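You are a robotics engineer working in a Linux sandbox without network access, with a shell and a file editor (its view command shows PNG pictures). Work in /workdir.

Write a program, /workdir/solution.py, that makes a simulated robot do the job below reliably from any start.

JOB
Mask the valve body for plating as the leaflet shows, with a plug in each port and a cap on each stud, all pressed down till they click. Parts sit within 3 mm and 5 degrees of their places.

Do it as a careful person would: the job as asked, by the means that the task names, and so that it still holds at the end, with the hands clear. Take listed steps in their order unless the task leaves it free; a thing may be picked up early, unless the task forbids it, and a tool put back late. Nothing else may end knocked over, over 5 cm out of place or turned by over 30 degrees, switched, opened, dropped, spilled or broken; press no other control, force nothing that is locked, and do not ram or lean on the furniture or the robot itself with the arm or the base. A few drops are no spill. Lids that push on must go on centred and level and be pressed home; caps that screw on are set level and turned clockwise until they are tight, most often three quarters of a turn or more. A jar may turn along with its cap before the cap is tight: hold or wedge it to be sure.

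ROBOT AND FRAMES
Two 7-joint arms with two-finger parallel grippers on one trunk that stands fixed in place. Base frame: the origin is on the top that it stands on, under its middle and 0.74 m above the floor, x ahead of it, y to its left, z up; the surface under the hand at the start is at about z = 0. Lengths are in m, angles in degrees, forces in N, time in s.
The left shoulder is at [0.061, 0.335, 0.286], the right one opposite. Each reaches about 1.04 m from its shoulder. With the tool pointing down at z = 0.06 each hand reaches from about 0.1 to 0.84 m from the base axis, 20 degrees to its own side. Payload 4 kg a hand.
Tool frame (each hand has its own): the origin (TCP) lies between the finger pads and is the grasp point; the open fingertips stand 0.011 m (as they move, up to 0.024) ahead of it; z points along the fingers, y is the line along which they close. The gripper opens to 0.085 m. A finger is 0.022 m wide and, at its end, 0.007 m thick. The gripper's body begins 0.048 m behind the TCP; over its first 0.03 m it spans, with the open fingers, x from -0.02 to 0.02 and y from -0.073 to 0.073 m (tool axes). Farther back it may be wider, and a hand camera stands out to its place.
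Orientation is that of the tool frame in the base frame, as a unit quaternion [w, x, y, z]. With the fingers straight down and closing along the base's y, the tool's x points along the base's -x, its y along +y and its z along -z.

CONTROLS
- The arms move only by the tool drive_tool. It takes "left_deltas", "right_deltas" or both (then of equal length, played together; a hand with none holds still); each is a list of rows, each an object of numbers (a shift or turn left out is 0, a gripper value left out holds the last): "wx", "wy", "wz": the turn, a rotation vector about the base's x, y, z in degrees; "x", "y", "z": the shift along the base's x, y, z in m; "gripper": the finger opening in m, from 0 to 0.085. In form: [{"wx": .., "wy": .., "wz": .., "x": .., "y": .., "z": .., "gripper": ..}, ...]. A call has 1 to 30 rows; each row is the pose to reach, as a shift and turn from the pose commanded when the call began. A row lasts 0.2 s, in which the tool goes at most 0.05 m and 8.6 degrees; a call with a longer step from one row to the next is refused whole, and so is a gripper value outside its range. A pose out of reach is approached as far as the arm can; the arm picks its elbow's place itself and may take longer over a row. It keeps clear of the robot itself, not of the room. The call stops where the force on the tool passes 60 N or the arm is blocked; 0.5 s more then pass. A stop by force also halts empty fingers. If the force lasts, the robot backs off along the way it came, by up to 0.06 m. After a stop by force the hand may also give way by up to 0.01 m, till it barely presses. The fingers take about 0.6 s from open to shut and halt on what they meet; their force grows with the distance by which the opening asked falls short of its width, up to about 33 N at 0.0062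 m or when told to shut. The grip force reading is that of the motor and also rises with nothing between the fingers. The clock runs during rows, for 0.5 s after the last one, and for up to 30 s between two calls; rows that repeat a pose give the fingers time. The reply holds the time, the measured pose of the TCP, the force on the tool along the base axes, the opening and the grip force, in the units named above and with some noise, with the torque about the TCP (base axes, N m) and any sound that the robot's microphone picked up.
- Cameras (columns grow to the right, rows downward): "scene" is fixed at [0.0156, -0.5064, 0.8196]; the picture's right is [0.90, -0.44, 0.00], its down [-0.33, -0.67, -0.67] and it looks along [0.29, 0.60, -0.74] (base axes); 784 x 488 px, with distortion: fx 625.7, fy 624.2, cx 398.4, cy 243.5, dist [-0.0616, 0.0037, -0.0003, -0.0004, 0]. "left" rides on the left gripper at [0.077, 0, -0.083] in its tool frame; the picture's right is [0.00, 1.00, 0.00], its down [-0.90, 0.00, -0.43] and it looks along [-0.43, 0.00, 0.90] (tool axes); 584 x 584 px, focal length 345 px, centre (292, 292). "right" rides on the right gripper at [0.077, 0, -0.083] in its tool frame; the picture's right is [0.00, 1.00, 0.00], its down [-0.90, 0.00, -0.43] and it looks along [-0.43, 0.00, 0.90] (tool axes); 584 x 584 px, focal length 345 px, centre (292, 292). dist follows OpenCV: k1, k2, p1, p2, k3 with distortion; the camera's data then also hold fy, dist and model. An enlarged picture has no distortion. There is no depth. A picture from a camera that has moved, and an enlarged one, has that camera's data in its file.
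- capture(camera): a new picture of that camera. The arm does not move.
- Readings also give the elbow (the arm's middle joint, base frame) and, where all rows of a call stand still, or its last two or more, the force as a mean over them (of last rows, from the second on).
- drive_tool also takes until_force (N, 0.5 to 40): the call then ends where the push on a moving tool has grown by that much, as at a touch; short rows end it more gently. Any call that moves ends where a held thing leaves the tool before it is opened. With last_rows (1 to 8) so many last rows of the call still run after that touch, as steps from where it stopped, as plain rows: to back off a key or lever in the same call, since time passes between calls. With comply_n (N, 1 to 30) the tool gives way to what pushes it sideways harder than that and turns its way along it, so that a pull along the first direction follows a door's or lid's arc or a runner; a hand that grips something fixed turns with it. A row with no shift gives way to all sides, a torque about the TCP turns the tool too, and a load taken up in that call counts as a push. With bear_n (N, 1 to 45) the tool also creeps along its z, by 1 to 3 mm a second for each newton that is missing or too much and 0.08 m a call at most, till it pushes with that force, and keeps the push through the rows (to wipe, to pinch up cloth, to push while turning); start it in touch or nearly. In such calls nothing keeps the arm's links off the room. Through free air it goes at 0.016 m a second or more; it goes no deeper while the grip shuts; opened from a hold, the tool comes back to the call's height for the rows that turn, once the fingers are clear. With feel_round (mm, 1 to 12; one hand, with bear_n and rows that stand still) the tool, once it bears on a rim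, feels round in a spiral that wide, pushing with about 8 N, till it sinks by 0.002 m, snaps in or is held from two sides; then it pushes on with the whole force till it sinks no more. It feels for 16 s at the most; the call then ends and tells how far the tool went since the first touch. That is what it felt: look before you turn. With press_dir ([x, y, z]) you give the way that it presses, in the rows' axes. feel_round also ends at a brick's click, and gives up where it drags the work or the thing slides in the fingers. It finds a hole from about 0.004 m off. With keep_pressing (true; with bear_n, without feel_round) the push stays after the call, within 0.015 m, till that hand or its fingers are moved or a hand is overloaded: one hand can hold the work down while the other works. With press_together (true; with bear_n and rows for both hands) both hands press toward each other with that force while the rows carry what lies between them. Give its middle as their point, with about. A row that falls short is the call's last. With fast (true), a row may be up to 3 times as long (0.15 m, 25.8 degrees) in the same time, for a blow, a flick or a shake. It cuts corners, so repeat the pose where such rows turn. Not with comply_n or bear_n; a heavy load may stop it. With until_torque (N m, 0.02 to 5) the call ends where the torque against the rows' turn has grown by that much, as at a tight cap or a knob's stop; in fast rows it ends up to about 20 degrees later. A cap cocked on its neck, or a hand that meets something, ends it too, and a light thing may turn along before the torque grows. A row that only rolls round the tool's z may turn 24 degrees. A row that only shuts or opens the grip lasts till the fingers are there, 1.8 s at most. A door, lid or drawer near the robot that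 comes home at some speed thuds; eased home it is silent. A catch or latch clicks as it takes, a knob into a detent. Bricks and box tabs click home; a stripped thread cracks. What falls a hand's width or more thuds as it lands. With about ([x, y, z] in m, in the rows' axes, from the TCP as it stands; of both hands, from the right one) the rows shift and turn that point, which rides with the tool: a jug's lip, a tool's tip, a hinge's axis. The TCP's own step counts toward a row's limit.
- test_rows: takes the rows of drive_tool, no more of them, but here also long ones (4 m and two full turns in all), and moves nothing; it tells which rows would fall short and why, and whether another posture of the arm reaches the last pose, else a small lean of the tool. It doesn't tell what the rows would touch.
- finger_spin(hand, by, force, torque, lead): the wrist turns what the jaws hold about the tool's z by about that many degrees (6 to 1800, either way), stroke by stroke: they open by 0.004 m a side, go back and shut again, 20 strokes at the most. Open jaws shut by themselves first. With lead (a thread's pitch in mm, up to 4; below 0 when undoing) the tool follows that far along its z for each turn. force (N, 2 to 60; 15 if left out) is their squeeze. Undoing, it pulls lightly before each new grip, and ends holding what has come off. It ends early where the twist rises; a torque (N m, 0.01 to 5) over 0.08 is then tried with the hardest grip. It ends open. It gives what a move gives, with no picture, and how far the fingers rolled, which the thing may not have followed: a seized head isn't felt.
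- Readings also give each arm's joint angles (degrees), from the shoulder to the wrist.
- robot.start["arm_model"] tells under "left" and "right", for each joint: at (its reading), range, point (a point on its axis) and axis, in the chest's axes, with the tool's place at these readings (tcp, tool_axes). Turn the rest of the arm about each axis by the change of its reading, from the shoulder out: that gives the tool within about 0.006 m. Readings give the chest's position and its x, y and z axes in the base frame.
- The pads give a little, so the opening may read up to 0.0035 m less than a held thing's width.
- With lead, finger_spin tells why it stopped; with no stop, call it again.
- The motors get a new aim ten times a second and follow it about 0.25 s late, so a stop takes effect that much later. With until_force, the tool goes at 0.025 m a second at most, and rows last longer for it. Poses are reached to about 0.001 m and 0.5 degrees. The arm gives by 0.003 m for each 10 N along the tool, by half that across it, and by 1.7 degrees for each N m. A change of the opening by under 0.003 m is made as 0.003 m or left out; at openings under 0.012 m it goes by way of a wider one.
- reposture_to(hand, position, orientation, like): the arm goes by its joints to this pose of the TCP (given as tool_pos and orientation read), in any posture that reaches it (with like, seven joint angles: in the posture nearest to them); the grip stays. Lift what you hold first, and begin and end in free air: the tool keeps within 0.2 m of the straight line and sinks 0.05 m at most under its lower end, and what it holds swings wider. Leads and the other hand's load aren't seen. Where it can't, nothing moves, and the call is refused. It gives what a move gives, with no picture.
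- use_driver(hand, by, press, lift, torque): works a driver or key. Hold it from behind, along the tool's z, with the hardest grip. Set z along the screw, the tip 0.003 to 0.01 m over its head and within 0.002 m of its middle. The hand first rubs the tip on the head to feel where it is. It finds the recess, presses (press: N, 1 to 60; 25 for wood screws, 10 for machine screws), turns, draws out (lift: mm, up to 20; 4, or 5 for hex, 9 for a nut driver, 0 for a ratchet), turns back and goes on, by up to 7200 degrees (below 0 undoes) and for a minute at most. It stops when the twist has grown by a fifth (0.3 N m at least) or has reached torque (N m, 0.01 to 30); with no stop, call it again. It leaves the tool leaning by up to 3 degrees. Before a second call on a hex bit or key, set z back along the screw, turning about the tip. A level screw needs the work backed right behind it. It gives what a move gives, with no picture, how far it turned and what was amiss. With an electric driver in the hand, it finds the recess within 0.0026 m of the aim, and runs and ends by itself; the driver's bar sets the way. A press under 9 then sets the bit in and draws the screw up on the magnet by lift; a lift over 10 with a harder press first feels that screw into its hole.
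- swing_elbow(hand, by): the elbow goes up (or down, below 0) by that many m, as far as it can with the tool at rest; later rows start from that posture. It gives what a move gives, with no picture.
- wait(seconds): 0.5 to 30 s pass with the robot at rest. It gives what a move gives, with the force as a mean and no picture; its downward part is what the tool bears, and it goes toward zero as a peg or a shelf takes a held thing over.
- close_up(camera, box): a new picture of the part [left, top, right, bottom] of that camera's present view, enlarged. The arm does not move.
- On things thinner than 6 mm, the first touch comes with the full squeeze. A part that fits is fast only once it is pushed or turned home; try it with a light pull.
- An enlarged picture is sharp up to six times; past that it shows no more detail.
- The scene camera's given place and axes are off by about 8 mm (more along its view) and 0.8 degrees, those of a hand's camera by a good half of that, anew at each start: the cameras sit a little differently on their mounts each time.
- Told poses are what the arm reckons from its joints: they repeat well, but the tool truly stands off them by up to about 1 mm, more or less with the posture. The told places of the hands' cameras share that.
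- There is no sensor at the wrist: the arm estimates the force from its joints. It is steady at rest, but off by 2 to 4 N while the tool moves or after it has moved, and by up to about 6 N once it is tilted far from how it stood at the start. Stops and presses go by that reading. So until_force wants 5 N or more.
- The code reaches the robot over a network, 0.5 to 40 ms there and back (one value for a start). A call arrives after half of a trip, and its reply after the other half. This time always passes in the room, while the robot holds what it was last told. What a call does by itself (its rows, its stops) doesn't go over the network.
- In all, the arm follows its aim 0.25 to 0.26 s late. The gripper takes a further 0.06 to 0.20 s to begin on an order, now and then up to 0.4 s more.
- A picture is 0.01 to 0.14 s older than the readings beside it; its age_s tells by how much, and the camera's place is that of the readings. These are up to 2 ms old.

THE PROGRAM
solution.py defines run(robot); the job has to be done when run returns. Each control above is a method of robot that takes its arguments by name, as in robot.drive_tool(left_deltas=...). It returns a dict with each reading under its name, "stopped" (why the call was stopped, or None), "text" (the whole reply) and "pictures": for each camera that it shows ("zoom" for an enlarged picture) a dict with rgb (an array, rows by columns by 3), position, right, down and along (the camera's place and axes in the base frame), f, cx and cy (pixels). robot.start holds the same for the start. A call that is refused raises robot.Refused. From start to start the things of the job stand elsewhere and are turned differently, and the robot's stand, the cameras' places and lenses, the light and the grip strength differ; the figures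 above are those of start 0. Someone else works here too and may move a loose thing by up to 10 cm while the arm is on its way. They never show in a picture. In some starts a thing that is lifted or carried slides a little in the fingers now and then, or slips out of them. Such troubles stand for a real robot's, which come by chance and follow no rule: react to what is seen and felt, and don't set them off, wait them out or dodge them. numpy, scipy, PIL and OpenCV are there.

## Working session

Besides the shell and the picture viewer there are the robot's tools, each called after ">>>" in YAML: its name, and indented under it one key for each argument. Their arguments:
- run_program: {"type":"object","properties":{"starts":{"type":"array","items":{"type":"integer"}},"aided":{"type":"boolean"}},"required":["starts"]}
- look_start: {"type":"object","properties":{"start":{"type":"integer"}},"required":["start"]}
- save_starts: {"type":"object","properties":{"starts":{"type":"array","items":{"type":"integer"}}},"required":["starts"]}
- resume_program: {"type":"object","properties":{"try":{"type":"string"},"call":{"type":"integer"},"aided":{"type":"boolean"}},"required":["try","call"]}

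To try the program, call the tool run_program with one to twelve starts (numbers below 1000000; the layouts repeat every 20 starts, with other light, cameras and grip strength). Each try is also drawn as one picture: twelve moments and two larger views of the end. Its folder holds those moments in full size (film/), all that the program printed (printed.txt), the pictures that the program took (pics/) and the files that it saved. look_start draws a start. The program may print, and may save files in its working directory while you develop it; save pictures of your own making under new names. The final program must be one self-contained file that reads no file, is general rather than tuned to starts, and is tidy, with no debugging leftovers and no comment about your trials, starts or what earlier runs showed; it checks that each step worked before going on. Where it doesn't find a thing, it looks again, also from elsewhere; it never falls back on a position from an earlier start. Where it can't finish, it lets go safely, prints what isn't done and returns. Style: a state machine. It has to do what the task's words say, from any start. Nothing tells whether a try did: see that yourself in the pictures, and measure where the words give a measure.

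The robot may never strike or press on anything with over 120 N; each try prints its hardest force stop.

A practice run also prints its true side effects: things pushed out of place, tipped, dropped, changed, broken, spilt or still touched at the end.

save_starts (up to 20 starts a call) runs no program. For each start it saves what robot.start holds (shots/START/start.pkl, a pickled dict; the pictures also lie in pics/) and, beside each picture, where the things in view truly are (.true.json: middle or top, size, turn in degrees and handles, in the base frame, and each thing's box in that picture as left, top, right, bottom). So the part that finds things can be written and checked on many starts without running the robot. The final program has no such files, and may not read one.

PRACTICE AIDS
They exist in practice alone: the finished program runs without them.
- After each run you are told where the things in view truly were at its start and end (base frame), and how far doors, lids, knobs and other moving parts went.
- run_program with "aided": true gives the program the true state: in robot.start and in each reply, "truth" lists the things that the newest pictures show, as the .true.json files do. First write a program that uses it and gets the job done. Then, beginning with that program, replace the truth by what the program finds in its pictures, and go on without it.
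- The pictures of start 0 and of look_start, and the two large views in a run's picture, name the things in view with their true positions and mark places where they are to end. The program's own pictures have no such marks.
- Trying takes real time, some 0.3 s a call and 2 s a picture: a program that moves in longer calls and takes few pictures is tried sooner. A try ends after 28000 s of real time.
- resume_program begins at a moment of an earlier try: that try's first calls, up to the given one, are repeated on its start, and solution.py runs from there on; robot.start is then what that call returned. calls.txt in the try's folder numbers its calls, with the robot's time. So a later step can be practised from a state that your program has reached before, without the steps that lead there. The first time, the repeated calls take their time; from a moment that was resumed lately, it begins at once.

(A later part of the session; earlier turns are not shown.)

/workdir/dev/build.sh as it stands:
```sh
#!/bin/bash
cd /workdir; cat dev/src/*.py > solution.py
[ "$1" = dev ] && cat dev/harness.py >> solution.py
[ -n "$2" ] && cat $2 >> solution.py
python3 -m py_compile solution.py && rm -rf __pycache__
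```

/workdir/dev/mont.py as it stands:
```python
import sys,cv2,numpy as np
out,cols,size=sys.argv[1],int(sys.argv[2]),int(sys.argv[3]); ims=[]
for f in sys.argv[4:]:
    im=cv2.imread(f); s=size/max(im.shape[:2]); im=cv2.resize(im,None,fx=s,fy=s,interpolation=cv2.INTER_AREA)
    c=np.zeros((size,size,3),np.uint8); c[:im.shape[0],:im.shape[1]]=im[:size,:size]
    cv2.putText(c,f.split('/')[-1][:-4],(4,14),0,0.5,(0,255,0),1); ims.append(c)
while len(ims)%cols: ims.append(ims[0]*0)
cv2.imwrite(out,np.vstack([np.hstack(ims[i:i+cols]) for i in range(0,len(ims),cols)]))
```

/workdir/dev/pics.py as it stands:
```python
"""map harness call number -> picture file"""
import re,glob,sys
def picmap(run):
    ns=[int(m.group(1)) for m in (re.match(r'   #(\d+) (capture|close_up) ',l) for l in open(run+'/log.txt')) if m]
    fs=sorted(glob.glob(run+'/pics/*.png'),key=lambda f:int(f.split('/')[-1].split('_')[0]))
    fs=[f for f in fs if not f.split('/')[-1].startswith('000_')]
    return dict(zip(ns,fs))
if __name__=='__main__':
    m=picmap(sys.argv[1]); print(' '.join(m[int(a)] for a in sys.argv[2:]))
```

View /workdir/dev/a.png

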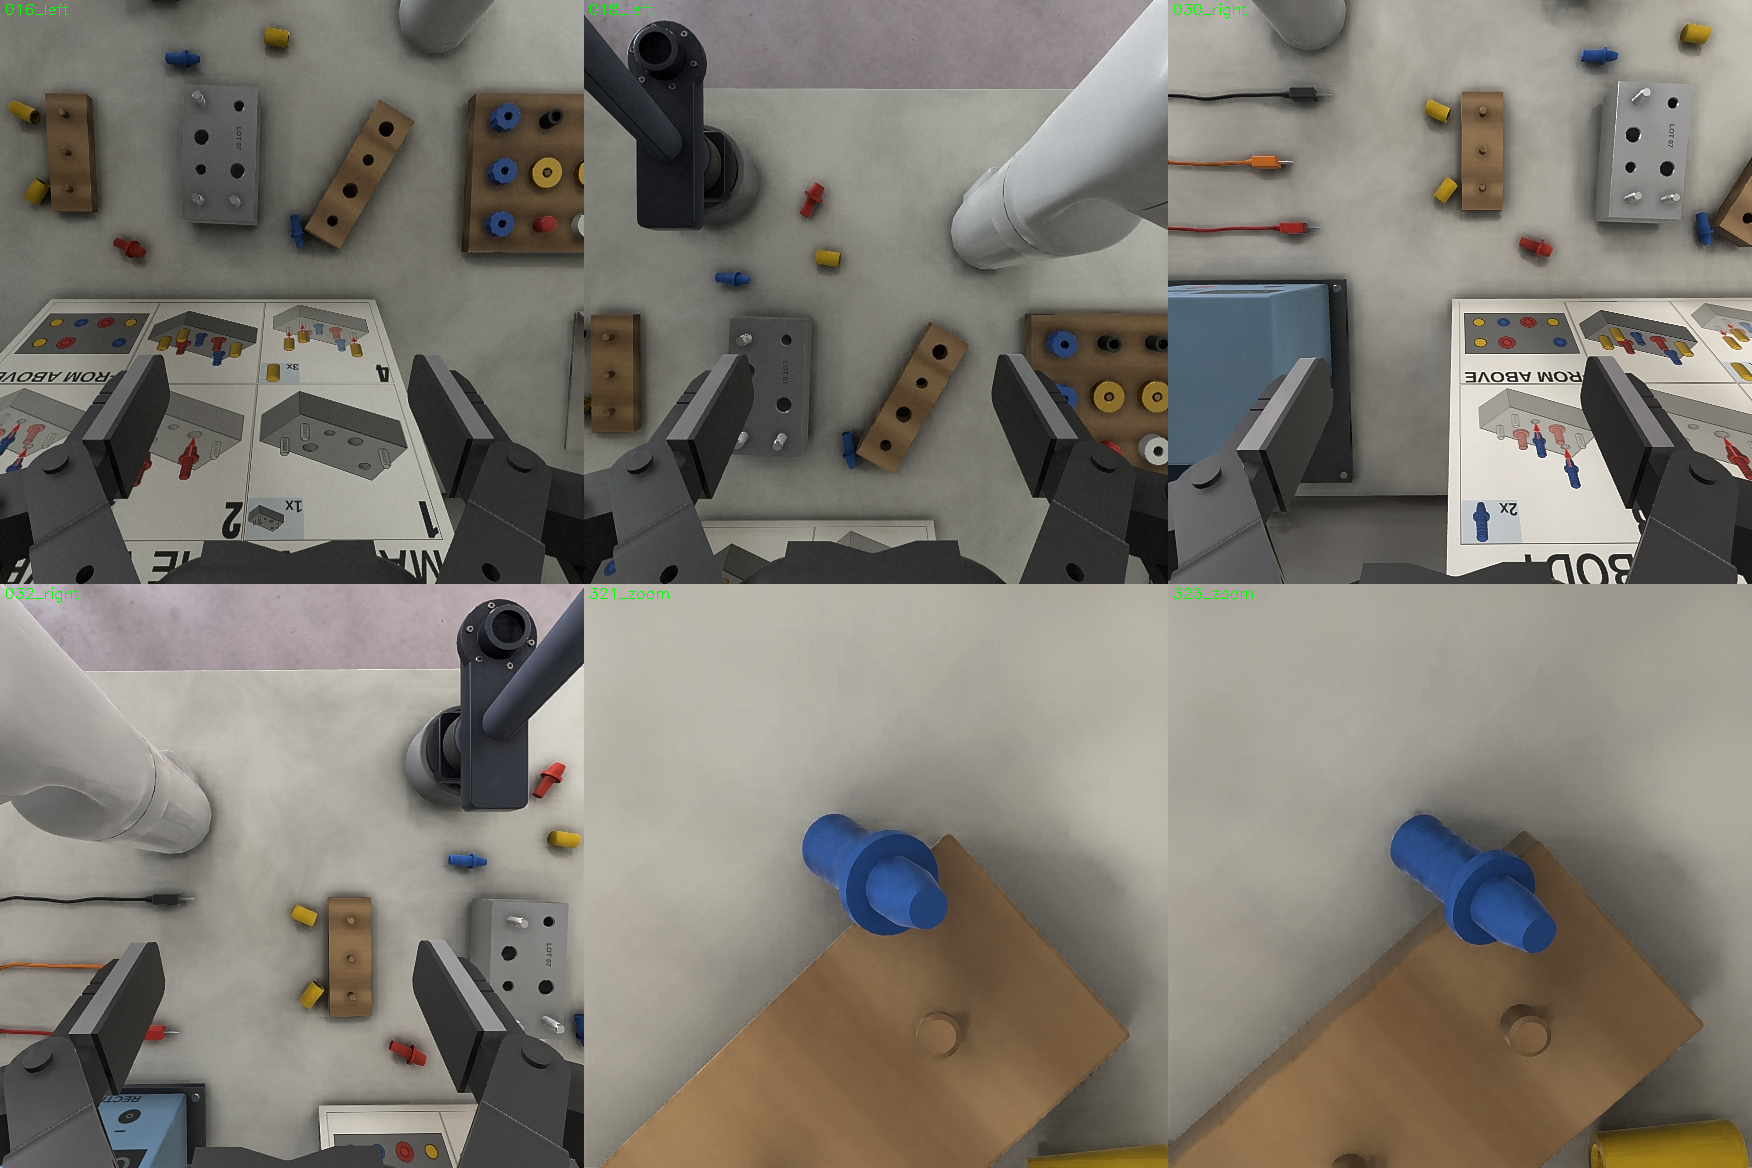

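```bash
cd /workdir && for s in 27 28 33 37; do echo $s; grep "find_part cap\|didn't get\|best_grasp.*w17\|best_grasp.*w2[89]" runs/011_start$s/log.txt | cut -c1-150; done; echo; grep -h -A12 "== HAND_OVER site [456]" runs/011*/log.txt | grep HELD | awk '{print}' | cut -c1-90 | head -50; grep -h -B3 "== HAND_OVER site [456]" runs/011*/log.txt | grep "drive" | grep -o " w[0-9.]*" | sort | uniq -c | tr '\n' ' '
```

```text
27
   find_part cap m0.93 mid [ 339.6  -175.36    8.83] axis [ 0.92 -0.38  0.02] low 0.0 (0.5s)
   best_grasp right cost 0.0 w17 open29 lean 0 mid [-12.   -0.   18.1] axis [-1.    0.   -0.02] (0.3s)
!! SETBACK pick the right hand didn't get hold of the cap
   find_part cap m0.81 mid [ 197.35 -147.36    8.6 ] axis [ 0.97 -0.24  0.01] low 0.0 (0.6s)
   best_grasp left cost 0.5 w17 open29 lean 0 mid [-12.     0.    18.34] axis [-1.   -0.   -0.01] (0.5s)
   find_part cap m0.97 mid [ 210.05 -351.49    8.9 ] axis [ 0.55  0.83 -0.03] low 0.0 (0.5s)
   best_grasp left cost 1.9 w17 open29 lean 12 mid [-15.81  -0.    16.87] axis [-0.98 -0.   -0.18] (1.7s)
   find_part cap m0.94 mid [ 366.43 -222.42    8.87] axis [ 0.69 -0.72  0.03] low 0.0 (0.5s)
   best_grasp right cost 0.0 w17 open29 lean 0 mid [-12.    -0.    18.06] axis [-1.   -0.   -0.03] (0.3s)
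28
   find_part cap m1.00 mid [266.02 145.44   8.78] axis [ 0.61  0.79 -0.02] low 0.0 (0.5s)
   best_grasp left cost 0.0 w17 open29 lean 0 mid [-12.     0.    18.15] axis [-1.    0.    0.02] (0.3s)
!! SETBACK pick the left hand didn't get hold of the cap
   find_part cap m0.96 mid [ 292.15 -208.9     8.67] axis [-0.36 -0.93  0.01] low 0.0 (0.5s)
   best_grasp right cost 9.3 w17 open29 lean 0 mid [-7.   -0.   18.26] axis [ 1.   -0.   -0.01] (7.5s)
   find_part cap m1.00 mid [190.8   39.85   8.83] axis [ 0.33  0.94 -0.03] low 0.0 (0.5s)
   best_grasp left cost 1.6 w17 open29 lean 0 mid [-19.   -0.   18.1] axis [-1.    0.    0.03] (1.4s)
   find_part cap m0.96 mid [ 146.61 -162.62    9.06] axis [-0.21  0.98 -0.05] low 0.0 (0.5s)
   best_grasp left cost 10.2 w29 open41 lean 0 mid [ 4.    0.   17.29] axis [ 0.   -1.    0.05] (4.1s)
   find_part cap m0.95 mid [189.38  38.95   8.94] axis [ 0.91  0.42 -0.04] low 0.0 (0.5s)
   best_grasp left cost 1.4 w17 open29 lean 12 mid [-15.82   0.    16.82] axis [-0.99  0.   -0.17] (1.1s)
   find_part cap m0.95 mid [266.19  74.58   8.53] axis [ 1.   -0.04  0.  ] low 0.0 (0.6s)
   best_grasp left cost 0.3 w17 open29 lean 0 mid [-19.    0.   18.4] axis [-1.  0. -0.] (0.4s)
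33
   find_part cap m1.00 mid [ 132.42 -152.5     8.57] axis [ 0.67 -0.74 -0.01] low 0.0 (0.5s)
   best_grasp left cost 0.5 w17 open29 lean 0 mid [-12.    -0.    18.36] axis [-1.   -0.    0.01] (0.5s)
   find_part cap m1.00 mid [303.76 -44.17   8.67] axis [-0.69  0.72 -0.01] low 0.0 (0.5s)
   best_grasp right cost 0.0 w17 open29 lean 0 mid [-12.    -0.    18.26] axis [-1.   -0.    0.01] (0.3s)
!! SETBACK pick the right hand didn't get hold of the cap
   find_part cap m0.98 mid [ 352.51 -180.15    8.94] axis [-0.48 -0.88  0.03] low 0.0 (0.5s)
   best_grasp right cost 0.0 w17 open29 lean 0 mid [-11.99  -0.    18.  ] axis [-1.   -0.   -0.03] (0.3s)
   find_part cap m0.96 mid [386.32 -39.1    8.91] axis [ 0.24  0.97 -0.04] low 0.0 (0.5s)
   best_grasp left cost 3.7 w17 open21 lean 12 mid [-11.99   0.09  21.69] axis [-1.    0.01  0.03] (1.4s)
37
   find_part cap m1.00 mid [ 341.37 -211.83    8.6 ] axis [ 0.97 -0.25 -0.01] low 0.0 (0.6s)
   best_grasp right cost 0.8 w17 open29 lean 0 mid [-12.     0.    18.33] axis [-1.    0.    0.01] (0.6s)
   find_part cap m0.98 mid [200.18 -23.16   8.51] axis [-0.92 -0.4  -0.  ] low 0.0 (0.5s)
   best_grasp right cost 0.5 w17 open29 lean 0 mid [-12.    -0.    18.42] axis [-1. -0.  0.] (0.5s)
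   find_part cap m0.97 mid [276.02  40.09   8.51] axis [-0.85  0.52 -0.  ] low 0.0 (0.5s)
   best_grasp right cost 0.5 w17 open29 lean 0 mid [-12.    -0.    18.42] axis [-1. -0.  0.] (0.5s)
!! SETBACK pick the right hand didn't get hold of the cap
   find_part cap m0.99 mid [260.61  87.54   8.89] axis [-0.53  0.85 -0.03] low 0.0 (0.5s)
   best_grasp right cost 0.5 w17 open29 lean 0 mid [-11.99  -0.    18.05] axis [-1.   -0.    0.03] (0.5s)

   measure_held HELD front [ 5.54 -0.02 19.18] axis [-0.91 -0.02  0.41] m0.89 (0.1s)
   measure_held HELD front [ 3.47 -0.15 16.77] axis [-1.   -0.01  0.05] m0.94 (0.1s)
   measure_held HELD front [-0.82 -0.17 19.44] axis [-0.98 -0.   -0.2 ] m0.93 (0.1s)
   measure_held HELD front [ 2.99  0.83 16.58] axis [-1.    0.01 -0.01] m0.73 (0.1s)
   measure_held HELD front [-1.4   1.34 18.54] axis [-0.98 -0.02 -0.2 ] m0.67 (0.1s)
   measure_held HELD front [ 3.2   0.96 16.02] axis [-1.  0.  0.] m0.66 (0.1s)
   measure_held HELD front [-2.43  1.16 20.24] axis [-0.98 -0.01 -0.21] m0.72 (0.1s)
   measure_held HELD front [-2.66  0.51 19.56] axis [-0.98  0.   -0.21] m0.92 (0.1s)
   measure_held HELD front [ 3.2   0.26 18.46] axis [-1.   -0.    0.01] m0.98 (0.1s)
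   measure_held HELD front [-2.07  0.56 22.49] axis [-1.   -0.    0.03] m0.66 (0.1s)
   measure_held HELD front [ 2.38  0.96 18.15] axis [-1. -0. -0.] m0.63 (0.1s)
   measure_held HELD front [ 3.22  0.11 15.01] axis [-1.    0.    0.03] m0.95 (0.1s)
   measure_held HELD front [ 1.3   0.51 17.7 ] axis [-1.   -0.02  0.01] m0.99 (0.1s)
   measure_held HELD front [ 1.5  -0.04 17.78] axis [-1.   -0.01 -0.  ] m0.83 (0.1s)
   measure_held HELD front [ 1.78  0.31 16.43] axis [-0.99 -0.02  0.1 ] m0.91 (0.1s)
   measure_held HELD front [-2.95 -1.16 19.94] axis [-0.98  0.01 -0.2 ] m0.82 (0.1s)
   measure_held HELD front [ 1.95 -1.54 17.25] axis [-1.    0.02  0.  ] m0.67 (0.1s)
   measure_held HELD front [-5.03  0.19 19.3 ] axis [-1.    0.01  0.  ] m0.92 (0.1s)
   measure_held HELD front [-2.97 -0.05 19.06] axis [-0.99 -0.01 -0.17] m0.93 (0.1s)
   measure_held HELD front [-4.88  0.05 17.92] axis [-1. -0. -0.] m0.96 (0.1s)
   measure_held HELD front [ 1.66  0.23 16.39] axis [-1.   -0.01  0.05] m0.95 (0.1s)
   measure_held HELD front [ 0.17  0.09 19.48] axis [-1.   -0.    0.01] m0.99 (0.1s)
   measure_held HELD front [ 1.54  0.35 17.84] axis [-1. -0. -0.] m0.94 (0.1s)
   measure_held HELD front [ 2.07  0.41 17.41] axis [-1.   -0.01 -0.  ] m0.95 (0.1s)
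   measure_held HELD front [ 2.36 -0.25 16.95] axis [-1.  0.  0.] m0.94 (0.1s)
   measure_held HELD front [ 4.67  0.15 21.02] axis [-1.   -0.    0.01] m0.97 (0.1s)
   measure_held HELD front [ 1.76  0.15 17.92] axis [-1.  0.  0.] m0.89 (0.1s)
   measure_held HELD front [ 2.29  0.53 17.84] axis [-1.   -0.    0.03] m0.94 (0.1s)
   measure_held HELD front [ 1.44  0.49 19.32] axis [-1. -0.  0.] m0.92 (0.1s)
   measure_held HELD front [ 1.55 -0.62 18.36] axis [-1.    0.    0.01] m1.00 (0.1s)
   measure_held HELD front [-2.87 -0.76 20.86] axis [-0.98  0.    0.19] m0.95 (0.1s)
   measure_held HELD front [-4.49 -0.25 16.55] axis [-0.97 -0.01 -0.23] m0.89 (0.1s)
   measure_held HELD front [-0.99  0.86 21.28] axis [-1.   -0.    0.02] m0.69 (0.1s)
   measure_held HELD front [ 2.7   0.59 18.98] axis [-1.   -0.01  0.  ] m0.91 (0.1s)
   measure_held HELD front [ 1.11 -0.38 17.42] axis [-1. -0. -0.] m0.67 (0.1s)
     11  w12.9       3  w13.1      24  w13.2       1  w13.3       9  w13.5      36  w13.6      12  w13.7       3  w13.9       6  w14.0       3  w14.1 
```

```bash
cd /workdir && sed -n 250,254p runs/011_start27/calls.txt; cat > solution.py <<'E'
def run(robot):
    robot.capture(camera="right")
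    r = robot.drive_tool(right_deltas=[{"gripper": 0.0}, {}])
    print(r["right_gripper_width"])
    robot.capture(camera="right")
E
```

```text
250 496.8 s close_up
251 499.6 s drive_tool
252 501.8 s drive_tool
253 502.9 s drive_tool
254 504.6 s drive_tool
```

>>> resume_program:
  try: "runs/011_start27"
  call: 252

```text
start 27: the program ran to its end; ended at 503 s after 3 calls; force stops 0; side effects: none; picture: runs/012_start27/film.png
truly, at the start (base frame, m): valve body middle [0.294, -0.057, 0.032], turned 178.0 degrees; large masking plug middle [0.337, 0.142, 0.01], turned 97.0 degrees; large masking plug middle [0.427, -0.31, 0.01], turned -76.0 degrees; small masking plug middle [0.149, 0.029, 0.008], turned -112.0 degrees; small masking plug middle [0.132, -0.147, 0.009], turned 112.0 degrees; masking cap middle [0.198, -0.146, 0.009], turned 166.0 degrees; masking cap middle [0.21, -0.35, 0.009], turned -123.0 degrees; masking cap middle [0.34, -0.174, 0.009], turned 157.0 degrees; masking leaflet middle [0.539, -0.047, 0.133], turned -91.0 degrees; red plug middle [0.37, -0.503, 0.007], turned 90.0 degrees; orange plug middle [0.29, -0.533, 0.007], turned 90.0 degrees; plug holder middle [0.295, 0.05, 0.011], turned -90.0 degrees; cap board middle [0.28, -0.27, 0.012], turned -90.0 degrees; thumb nut middle [0.367, 0.256, 0.026], turned -90.0 degrees
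truly, at the end (base frame, m): valve body middle [0.294, -0.057, 0.032], turned 178.0 degrees; large masking plug middle [0.276, -0.077, 0.049], turned 114.0 degrees; large masking plug middle [0.313, -0.037, 0.049], turned 139.0 degrees; small masking plug middle [0.348, -0.08, 0.049], turned 81.0 degrees; small masking plug middle [0.277, -0.035, 0.049], turned 62.0 degrees; masking cap middle [0.198, -0.146, 0.009], turned 166.0 degrees; masking cap middle [0.21, -0.35, 0.009], turned -123.0 degrees; masking cap middle [0.367, -0.221, 0.009], turned -137.0 degrees; cap board middle [0.28, -0.27, 0.012], turned -90.0 degrees; plug holder middle [0.295, 0.05, 0.011], turned -90.0 degrees; masking leaflet middle [0.539, -0.047, 0.133], turned -91.0 degrees; black plug middle [0.21, -0.483, 0.007], turned 90.0 degrees; red plug middle [0.37, -0.503, 0.007], turned 90.0 degrees; orange plug middle [0.29, -0.533, 0.007], turned 90.0 degrees; thumb nut middle [0.305, 0.256, 0.026], turned -90.0 degrees; thumb nut middle [0.367, 0.256, 0.026], turned -90.0 degrees
0.0
```

```bash
cd /workdir; dev/build.sh dev; ls runs/012_start27/pics/ | tail -8; python3 dev/mont.py dev/a.png 3 500 $(python3 dev/pics.py runs/011_start27 250) $(ls runs/012_start27/pics/*.png | tail -2)
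```

```text
297_right.json
297_right.png
299_right.json
299_right.png
```

View /workdir/dev/a.png

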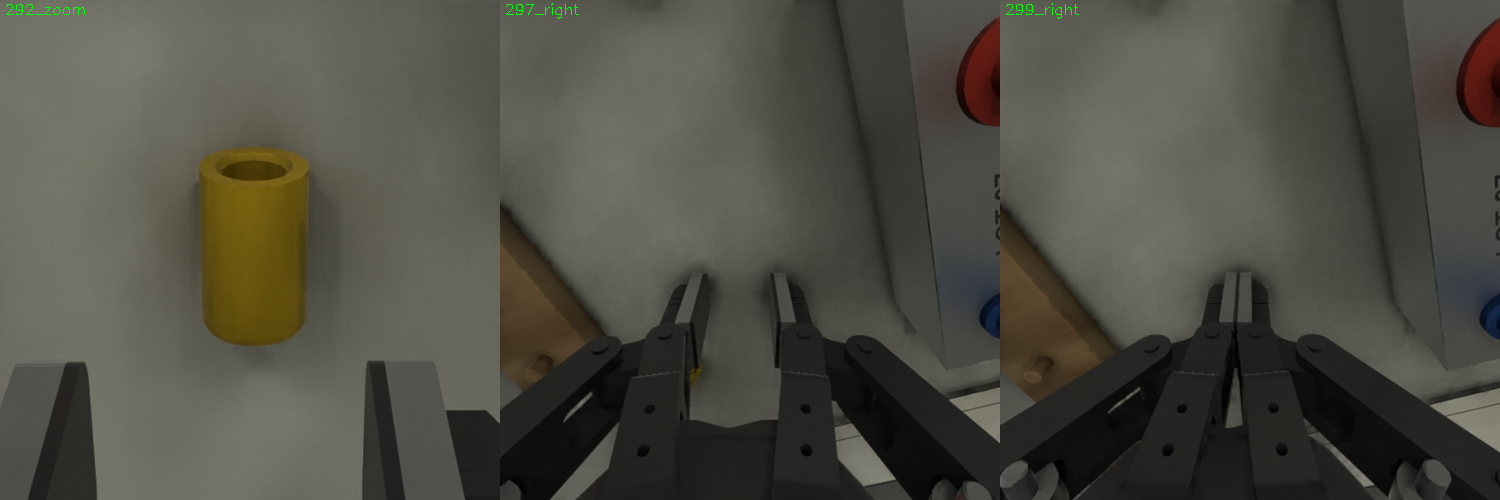

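```bash
cd /workdir; grep -v "fit_part" runs/011_start22/log.txt | awk '/== CALIB/{p=1} /== INSPECT/{exit} p' | cut -c1-140; grep -h calibrate runs/011*/log.txt | grep -o "err [0-9.]*" | tr '\n' ' '; grep -B3 -A4 "REFUSED\| TEST " runs/011*/log.txt | cut -c1-330 | sed 's/runs.011_//;s/.log.txt//'
```

```text
== CALIBRATE site 0 right call 24 real 65
   #25 repos r t67 [ 257.7 -157.   134.3] F [0.5, -1.7, -0.3] w85.1    q [ 15  20  -1 128 -27  49 144]
   #26 close_up right
   search_valve [ 235. -118.   42.] yaw -54.0 (0.5s)
   fit_valve [ 234.71 -119.58   42.  ] yaw -52.3 [0.39 0.61 0.17 0.67] (0.0s)
   #27 repos r t71 [ 249.7 -129.8  150.5] F [0.3, -2.0, -0.4] w85.1    q [ 46   9   0 129   0  40  94]
   #28 close_up right
   search_valve [ 232. -117.   42.] yaw -54.0 (0.5s)
   fit_valve [ 231.95 -118.06   42.  ] yaw -52.0 [0.39 0.67 0.25 0.36] (0.0s)
   #29 repos r t77 [ 229.  -119.8  198.3] F [0.6, -2.4, 0.2] w85.1    q [ 56   3   5 125   0  50   0]
   #30 close_up right
   search_valve [ 242. -119.   42.] yaw -54.0 (0.5s)
   fit_valve [ 241.53 -120.16   42.  ] yaw -52.8 [0.39 0.64 0.14 0.67] (0.0s)
   #31 repos r t83 [ 227.8 -106.9  150.5] F [-0.5, -1.6, -1.2] w85.1    q [ 54  10   2 129   0  40 -92]
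   #32 close_up right
   search_valve [ 240. -129.   42.] yaw -54.0 (0.5s)
   fit_valve [ 239.78 -130.37   42.  ] yaw -53.9 [0.28 0.33 0.22 0.72] (0.0s)
   calibrate [ 236.6  -123.43   41.58] yaw -52.7 err 0.44 off [-1.99  3.76 12.9 ] (0.2s)
!! SETBACK calibrate the views of the valve body don't agree
== RECOVER site 0 right call 32 real 90
   #33 drive r t85 [ 227.6 -107.3  220.5] F [0.3, -0.4, -1.2] w85.1    q 
== CHOOSE site 0 right call 33 real 91
== CALIBRATE site 0 right call 33 real 91
   #34 repos r t92 [ 246.5 -129.8  178.1] F [1.1, -1.5, -0.7] w85.1    q [ 33   8   0 126 -16  49  26]
   #35 repos r t99 [ 266.2 -152.1  134.5] F [-0.6, -1.6, -0.1] w85.1    q [ 15  20  -1 126 -27  50 142]
   #36 close_up right
   search_valve [ 234. -119.   42.] yaw -54.0 (0.5s)
   fit_valve [ 234.06 -120.02   42.  ] yaw -52.8 [0.28 0.58 0.25 0.53] (0.0s)
   #37 repos r t102 [ 248.4 -130.6  150. ] F [0.8, -1.7, -0.4] w85.1    q [ 46  10   0 130   0  40  94]
   #38 close_up right
   search_valve [ 232. -117.   42.] yaw -54.0 (0.5s)
   fit_valve [ 231.85 -118.34   42.  ] yaw -52.3 [0.25 0.67 0.17 0.28] (0.0s)
   #39 repos r t108 [ 231.6 -122.   198.6] F [0.4, -1.5, -0.6] w85.1    q [ 55   3   5 125   0  51   1]
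   #40 close_up right
   search_valve [ 242. -119.   42.] yaw -54.0 (0.5s)
   fit_valve [ 241.94 -120.47   42.  ] yaw -53.1 [0.33 0.61 0.22 0.64] (0.0s)
   #41 repos r t114 [ 228.  -107.3  149.8] F [1.1, -1.8, -0.3] w85.1    q [ 52  10   0 129   0  40 -93]
   #42 close_up right
   search_valve [ 240. -129.   42.] yaw -54.0 (0.5s)
   fit_valve [ 240.18 -130.31   42.  ] yaw -54.0 [0.19 0.5  0.11 0.86] (0.0s)
   calibrate [ 236.71 -123.55   41.65] yaw -52.9 err 0.37 off [-0.66  4.04 12.29] (0.2s)
== CHOOSE site 0 right call 42 real 123
== CALIBRATE site 0 right call 42 real 123
   #43 repos r t119 [ 203.5 -368.6  244.9] F [0.9, -2.4, -0.3] w85.1    q [-14 -19   0 133   0  65 -39]
   #44 repos r t122 [ 179.7 -630.3  339.8] F [0.2, -0.3, -0.5] w85.1    q [-59   1  10  98   0  79   1]
   #45 repos l t124 [209.3 382.6 271.1] F [-0.6, -0.5, -1.5] w85.1    q [-19 -12   0 124   0  75  27]
   #46 repos l t128 [239.1 136.2 202.8] F [-1.2, -0.2, -2.1] w85.1    q [ 29   9  -1 120 -14  61  60]
   #47 repos l t131 [ 269.3 -111.3  133.7] F [1.0, 1.3, -0.1] w85.1    q [ 48  39  -2  88 -24  62 122]
   #48 close_up left
   search_valve [ 236. -129.   42.] yaw -54.0 (0.5s)
   fit_valve [ 237.01 -129.22   42.  ] yaw -52.4 [0.5  0.53 0.19 0.69] (0.0s)
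   #49 repos l t134 [ 253.1 -122.4  150.3] F [-0.1, 1.0, -2.3] w85.1    q [67 33  0 90  0 55 92]
   #50 close_up left
   search_valve [ 235. -129.   42.] yaw -54.0 (0.5s)
   fit_valve [ 235.12 -129.4    42.  ] yaw -52.8 [0.31 0.58 0.17 0.69] (0.0s)
   #51 repos l t140 [ 234.2 -125.6  198.1] F [-0.5, 0.5, -2.0] w85.1    q [68 29 -1 87  0 62  0]
   #52 close_up left
   search_valve [ 241. -124.   42.] yaw -54.0 (0.6s)
   fit_valve [ 241.64 -124.22   42.  ] yaw -52.7 [0.47 0.78 0.22 0.69] (0.0s)
   #53 repos l t146 [ 223.7 -130.6  150.2] F [-1.3, -0.1, -1.5] w85.1    q [ 70  33   0  91   0  55 -91]
   #54 close_up left
   search_valve [ 236. -117.   42.] yaw -54.0 (0.5s)
   fit_valve [ 235.68 -117.91   42.  ] yaw -52.5 [0.28 1.   0.17 0.64] (0.0s)
   calibrate [ 236.15 -123.58   41.43] yaw -52.4 err 0.26 off [5.08 1.25 8.29] (0.1s)
== CHOOSE site 0 left call 54 real 158
err 0.44 err 0.37 err 0.26 err 0.31 err 0.30 err 0.22 err 0.18 err 0.21 err 0.29 err 0.17 err 0.16 err 0.22 err 0.17 err 0.20 err 0.24 err 0.19 err 0.15 err 0.26 err 0.15 err 0.20 err 0.23 err 0.25 err 0.21 err 0.24 err 0.19 start22-   #178 drive l t393 [239.2 120.9  57.6] F [-0.4, 2.1, -1.2] w17.3 {'until_force': 15}   q 
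start22-   #179 drive l t395 [239.1 121.9 207.1] F [-0.6, 0.2, -1.2] w17.3    q 
start22-== HAND_OVER site 2 left call 179 real 484
start22:   #180 REFUSED reposture_to it found no way there; nothing moved
start22-   #181 repos l t400 [279.6 140.8 258.5] F [-0.7, 2.8, -2.3] w17.3    q [ 57   0  17 115   0  63 -82]
start22-   #182 repos l t404 [319.9 159.9 310. ] F [-0.9, 1.9, -0.3] w17.3    q [ 51   0  18 105   0  73   1]
start22-   #183 repos l t407 [313.4 137.3 257.1] F [1.4, 2.2, -1.6] w17.3    q [  8   3   4 123 -39  60 -16]
start22-   #184 repos l t410 [306.3 114.9 204.2] F [0.0, 2.9, 0.3] w17.3    q [-13  32   0 136 -65  70 -27]
--
start23-   #159 drive l t343 [159.9  85.7  57.7] F [0.9, 1.0, -1.4] w16.8 {'until_force': 15}   q 
start23-   #160 drive l t345 [159.   85.7 206.4] F [0.6, -0.3, 0.1] w16.8    q 
start23-== HAND_OVER site 2 left call 160 real 426
start23:   #161 REFUSED reposture_to it found no way there; nothing moved
start23-   #162 repos l t350 [239.4 122.8 258.1] F [-1.3, -1.7, -0.4] w16.8    q [ 64  -1  15 117   0  63 -81]
start23-   #163 repos l t354 [320.6 160.  310.5] F [-0.7, -1.1, -0.4] w16.8    q [ 54   0  22 105   0  73   0]
start23-   #164 repos l t357 [313.4 137.8 257.4] F [-0.7, -1.1, 0.4] w16.8    q [  6   3   2 123 -38  60 -16]
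start23-   #165 repos l t360 [306.2 114.8 204.9] F [0.2, 1.2, 0.7] w16.8    q [-12  32   0 136 -65  70 -27]
--
start26-   #284 drive l t555 [152.8  61.4  57. ] F [-1.5, -1.4, -1.5] w12.9 {'until_force': 15}   q 
start26-   #285 drive l t557 [152.5  61.9 206.8] F [-0.3, -0.6, -0.2] w12.9    q 
start26-== HAND_OVER site 4 left call 285 real 723
start26:   #286 REFUSED reposture_to it found no way there; nothing moved
start26-   #287 repos l t562 [236.  111.2 258.2] F [-0.9, -1.4, -1.8] w12.9    q [ 71   0  19 116   0  64 -82]
start26-   #288 repos l t567 [320.1 160.1 309.5] F [-0.2, -0.2, -1.1] w12.9    q [ 59   0  27 105   0  73   0]
start26-   #289 repos l t570 [313.1 137.4 257.2] F [1.2, -0.9, -0.8] w12.9    q [  8   2   3 124 -38  60 -16]
start26-   #290 repos l t572 [306.2 114.2 204. ] F [-0.4, -1.5, 0.5] w12.9    q [-12  32   1 136 -66  70 -26]
--
start27-== PICK site 2 left call 137 real 352
start27-   #138 repos l t275 [192.9  38.2 255.3] F [-0.3, -0.1, 0.2] w20.8    q [ 61   0   3 116  -9  56 -79]
start27-   #139 repos l t280 [177.7  60.5 206.7] F [1.2, -0.9, 1.7] w20.8    q [  53    5    0  122  -15   52 -169]
start27:   #140 TEST left hand would fall short: row 10, 11, 12, 13, 14, 15 (row 10: the arm would meet the robot's body; short by 0.003 m and 100.0 degrees; another posture of the arm reaches the last pose)
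start27-== PLAN site 2 left call 140 real 365
start27-   best_grasp right cost 3.0 w18 open30 lean 12 mid [-8.92  0.19 22.22] axis [-0.98  0.04  0.18] (2.7s)
start27-== PICK site 2 left call 140 real 368
start27-   #141 repos l t288 [249.  110.3 258.5] F [0.1, -1.9, -0.2] w20.8    q [ 43   1   0 114  -6  64 -85]
```

```bash
cd /workdir && for s in 22 24 26 28 29 33 37 38 39; do echo $s; grep "find_part\|best_grasp\|== PUT_DOWN" runs/011_start$s/log.txt | grep -B2 -A2 "PUT_DOWN" | cut -c1-130 | grep -v "^--"; done
```

```text
22
   find_part cap m0.93 mid [ 346.03 -278.57    8.89] axis [-0.93 -0.36  0.03] low 0.0 (0.5s)
   best_grasp right cost 8.0 w17 open29 lean 0 mid [12.    0.   18.04] axis [ 1.   -0.   -0.03] (6.6s)
== PUT_DOWN site 5 right call 321 real 876
   find_part cap m0.94 mid [310.75 -40.34   8.73] axis [ 0.66  0.75 -0.02] low 0.0 (0.5s)
   best_grasp left cost 0.5 w17 open29 lean 0 mid [-12.    0.   18.2] axis [-1.    0.    0.02] (0.5s)
24
   find_part large plug m1.00 mid [341.84  53.51  10.35] axis [ 0.97 -0.11 -0.23] low 0.0 (0.8s)
   best_grasp left cost 9.5 w42 open54 lean 0 mid [-0.   -0.   14.51] axis [-0.   -0.97  0.23] (6.1s)
== PUT_DOWN site 0 left call 59 real 166
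   find_part large plug m1.00 mid [160.13  32.41  10.38] axis [ 0.46  0.86 -0.23] low 0.0 (0.6s)
   best_grasp left cost 1.4 w23 open35 lean 12 mid [-9.   -0.   16.58] axis [-1.   -0.    0.02] (1.3s)
26
   find_part large plug m1.00 mid [ 66.92 228.63  10.33] axis [ 0.93 -0.28 -0.24] low 0.0 (0.5s)
   best_grasp right cost 11.4 w42 open54 lean 12 mid [-4.    0.   17.54] axis [ 0.05 -0.97  0.23] (3.7s)
== PUT_DOWN site 0 right call 65 real 168
   find_part large plug m0.96 mid [379.54 -98.24  10.41] axis [-0.96  0.15 -0.23] low 0.0 (0.7s)
   best_grasp right cost 1.4 w23 open35 lean 12 mid [-9.   -0.   16.55] axis [-1.    0.    0.02] (1.1s)
28
   find_part large plug m0.93 mid [391.78 161.67  10.39] axis [ 0.88  0.41 -0.23] low 0.0 (0.7s)
   best_grasp left cost 9.3 w12 open24 lean 0 mid [19.17 -0.   16.61] axis [-0.97  0.    0.23] (7.7s)
== PUT_DOWN site 0 left call 62 real 168
   find_part large plug m0.81 mid [180.87 -59.54  10.37] axis [-0.3   0.93 -0.23] low 0.0 (0.6s)
   best_grasp left cost 0.3 w23 open35 lean 0 mid [-11.86   0.    16.33] axis [-0.97  0.    0.23] (0.5s)
   find_part cap m0.96 mid [ 292.15 -208.9     8.67] axis [-0.36 -0.93  0.01] low 0.0 (0.5s)
   best_grasp right cost 9.3 w17 open29 lean 0 mid [-7.   -0.   18.26] axis [ 1.   -0.   -0.01] (7.5s)
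== PUT_DOWN site 4 right call 297 real 745
   find_part cap m1.00 mid [190.8   39.85   8.83] axis [ 0.33  0.94 -0.03] low 0.0 (0.5s)
   best_grasp left cost 1.6 w17 open29 lean 0 mid [-19.   -0.   18.1] axis [-1.    0.    0.03] (1.4s)
   find_part cap m0.96 mid [ 146.61 -162.62    9.06] axis [-0.21  0.98 -0.05] low 0.0 (0.5s)
   best_grasp left cost 10.2 w29 open41 lean 0 mid [ 4.    0.   17.29] axis [ 0.   -1.    0.05] (4.1s)
== PUT_DOWN site 5 left call 374 real 982
   find_part cap m0.95 mid [189.38  38.95   8.94] axis [ 0.91  0.42 -0.04] low 0.0 (0.5s)
   best_grasp left cost 1.4 w17 open29 lean 12 mid [-15.82   0.    16.82] axis [-0.99  0.   -0.17] (1.1s)
29
   find_part small plug m0.97 mid [323.98 160.7    8.53] axis [-0.98 -0.18 -0.12] low 0.0 (0.5s)
   best_grasp left cost 9.5 w42 open54 lean 0 mid [-0.    0.   16.43] axis [-0.   -0.99  0.12] (6.8s)
== PUT_DOWN site 2 left call 161 real 420
   find_part small plug m1.00 mid [117.99  21.22   8.9 ] axis [-0.09 -0.98 -0.16] low 0.0 (0.5s)
   best_grasp left cost 13.4 w42 open54 lean 12 mid [-4.   0.  19.1] axis [0.03 0.99 0.16] (2.7s)
== PUT_DOWN site 2 left call 184 real 476
   find_part small plug m1.00 mid [232.36 -29.47   8.6 ] axis [-0.89 -0.45 -0.1 ] low 0.0 (0.6s)
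   best_grasp left cost 2.9 w18 open30 lean 12 mid [-11.97   0.    17.96] axis [-0.99  0.   -0.11] (2.3s)
   find_part small plug m1.00 mid [284.95 -92.85  20.07] axis [-0.12  0.51 -0.85] low 0.0 (0.6s)
   best_grasp right cost 10.6 w12 open24 lean 12 mid [15.45 -1.55 12.16] axis [-0.68  0.12  0.73] (10.4s)
== PUT_DOWN site 3 right call 328 real 940
   find_part small plug m0.95 mid [249.65 -28.86   8.5 ] axis [-0.84  0.53 -0.12] low 0.0 (0.5s)
   best_grasp right cost 0.2 w18 open30 lean 0 mid [-8.96  0.   18.4 ] axis [-0.99  0.    0.12] (0.5s)
   find_part cap m0.99 mid [ 275.57 -165.19    8.95] axis [ 0.79 -0.61  0.03] low 0.0 (0.5s)
   best_grasp right cost 13.6 w17 open24 lean 0 mid [-16.99   0.    17.98] axis [ 1.    0.   -0.03] (4.0s)
== PUT_DOWN site 5 right call 456 real 1327
   find_part cap m0.94 mid [324.72 -34.72   9.12] axis [-0.7  -0.72  0.05] low 0.0 (0.5s)
   best_grasp right cost 0.2 w17 open29 lean 0 mid [-11.99   0.    17.81] axis [-1.    0.   -0.05] (0.4s)
   find_part cap m0.96 mid [ 179.72 -173.95    8.56] axis [-0.4  -0.91 -0.  ] low 0.0 (0.4s)
   best_grasp left cost 9.0 w17 open29 lean 0 mid [ 5.    0.   18.38] axis [1. 0. 0.] (7.2s)
== PUT_DOWN site 6 left call 541 real 1549
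   find_part cap m0.98 mid [324.83 -44.07   8.88] axis [ 0.59 -0.81  0.03] low 0.0 (0.4s)
   best_grasp right cost 0.5 w17 open29 lean 0 mid [-12.    -0.    18.06] axis [-1.    0.   -0.03] (0.4s)
33
   find_part small plug m0.98 mid [136.61 252.18   8.55] axis [-0.4  -0.91 -0.11] low 0.0 (0.5s)
   best_grasp right cost 11.2 w42 open54 lean 12 mid [-0.    0.   18.62] axis [0.02 0.99 0.11] (3.1s)
== PUT_DOWN site 2 right call 152 real 405
   find_part small plug m1.00 mid [290.66  38.44   8.45] axis [ 0.86 -0.5  -0.13] low 0.0 (0.5s)
   best_grasp right cost 0.2 w18 open30 lean 0 mid [-8.96  0.   18.46] axis [-0.99 -0.    0.13] (0.5s)
37
   find_part small plug m1.00 mid [209.27  13.82   8.46] axis [ 0.59  0.79 -0.14] low 0.0 (0.7s)
   best_grasp left cost 8.2 w18 open30 lean 0 mid [ 0.95 -0.   18.44] axis [ 0.99 -0.    0.14] (4.2s)
== PUT_DOWN site 2 left call 162 real 401
   find_part small plug m0.98 mid [279.94 -39.2    8.44] axis [ 0.51 -0.85 -0.14] low 0.0 (0.5s)
   best_grasp right cost 0.7 w18 open30 lean 0 mid [-8.95 -0.   18.46] axis [-0.99 -0.    0.14] (0.5s)
38
   find_part large plug m1.00 mid [207.51 162.1   10.37] axis [-0.85  0.48 -0.23] low 0.0 (0.5s)
   best_grasp right cost 10.0 w42 open54 lean 0 mid [ 0.  -0.  14.5] axis [ 0.   -0.97  0.23] (7.8s)
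== PUT_DOWN site 0 right call 66 real 184
   find_part large plug m1.00 mid [392.26 -28.8   10.41] axis [-0.68  0.7  -0.24] low 0.0 (0.6s)
   best_grasp right cost 0.3 w23 open35 lean 0 mid [-11.85   0.    16.3 ] axis [-0.97  0.    0.24] (0.5s)
   find_part small plug m1.00 mid [100.    14.69   8.44] axis [ 0.04  0.99 -0.14] low 0.0 (0.5s)
   best_grasp right cost 12.1 w42 open54 lean 24 mid [ 4.    0.   19.07] axis [ 0.06 -0.99  0.12] (2.9s)
== PUT_DOWN site 3 right call 223 real 569
   find_part small plug m0.98 mid [189.8    4.79   8.44] axis [-0.91  0.39 -0.14] low 0.0 (0.5s)
   best_grasp right cost 0.2 w18 open30 lean 0 mid [-8.95  0.   18.46] axis [-0.99  0.    0.14] (0.5s)
   find_part cap m1.00 mid [319.43  -6.45   8.5 ] axis [-0.59 -0.81  0.  ] low 0.0 (0.5s)
   best_grasp left cost 10.2 w17 open29 lean 12 mid [ 0.    0.   20.64] axis [ 0.98  0.   -0.21] (10.5s)
== PUT_DOWN site 4 left call 285 real 728
   find_part cap m0.96 mid [268.72 -28.63   8.53] axis [ 0.51 -0.86  0.  ] low 0.0 (0.5s)
   best_grasp right cost 0.5 w17 open29 lean 0 mid [-12.   -0.   18.4] axis [-1.  0. -0.] (0.5s)
   find_part cap m0.90 mid [201.77 -75.14   8.65] axis [ 0.98  0.21 -0.01] low 0.0 (0.5s)
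   best_grasp right cost 14.5 w31 open43 lean 0 mid [ 7.   -0.   17.53] axis [-0.24 -0.97  0.01] (3.0s)
== PUT_DOWN site 5 right call 364 real 943
   find_part cap m0.99 mid [280.28 -10.79   8.65] axis [-0.93  0.37 -0.01] low 0.0 (0.5s)
   best_grasp right cost 1.4 w17 open29 lean 12 mid [-15.7    0.    23.82] axis [-0.98  0.    0.22] (0.6s)
39
   find_part large plug m1.00 mid [89.37 50.67 10.35] axis [ 0.86 -0.46 -0.24] low 0.0 (0.6s)
   best_grasp right cost 12.4 w42 open54 lean 24 mid [-0.    0.   18.67] axis [0.1  0.97 0.22] (4.0s)
== PUT_DOWN site 1 right call 127 real 328
   find_part large plug m0.99 mid [223.16 139.36  10.63] axis [ 0.93 -0.28 -0.25] low 0.0 (0.7s)
   best_grasp right cost 0.8 w23 open35 lean 0 mid [-11.83  -0.    16.08] axis [-0.97  0.    0.25] (0.6s)
   find_part small plug m0.99 mid [387.88  17.39   8.48] axis [ 0.83  0.55 -0.13] low 0.0 (0.5s)
   best_grasp left cost 9.5 w42 open54 lean 0 mid [ 0.    0.   16.48] axis [ 0.   -0.99  0.13] (5.0s)
== PUT_DOWN site 2 left call 204 real 509
   find_part small plug m0.99 mid [ 230.99 -120.22    9.42] axis [ 0.92  0.35 -0.19] low 0.0 (0.6s)
   best_grasp right cost 0.2 w18 open30 lean 0 mid [-8.91  0.   17.49] axis [-0.98 -0.    0.19] (0.5s)
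```

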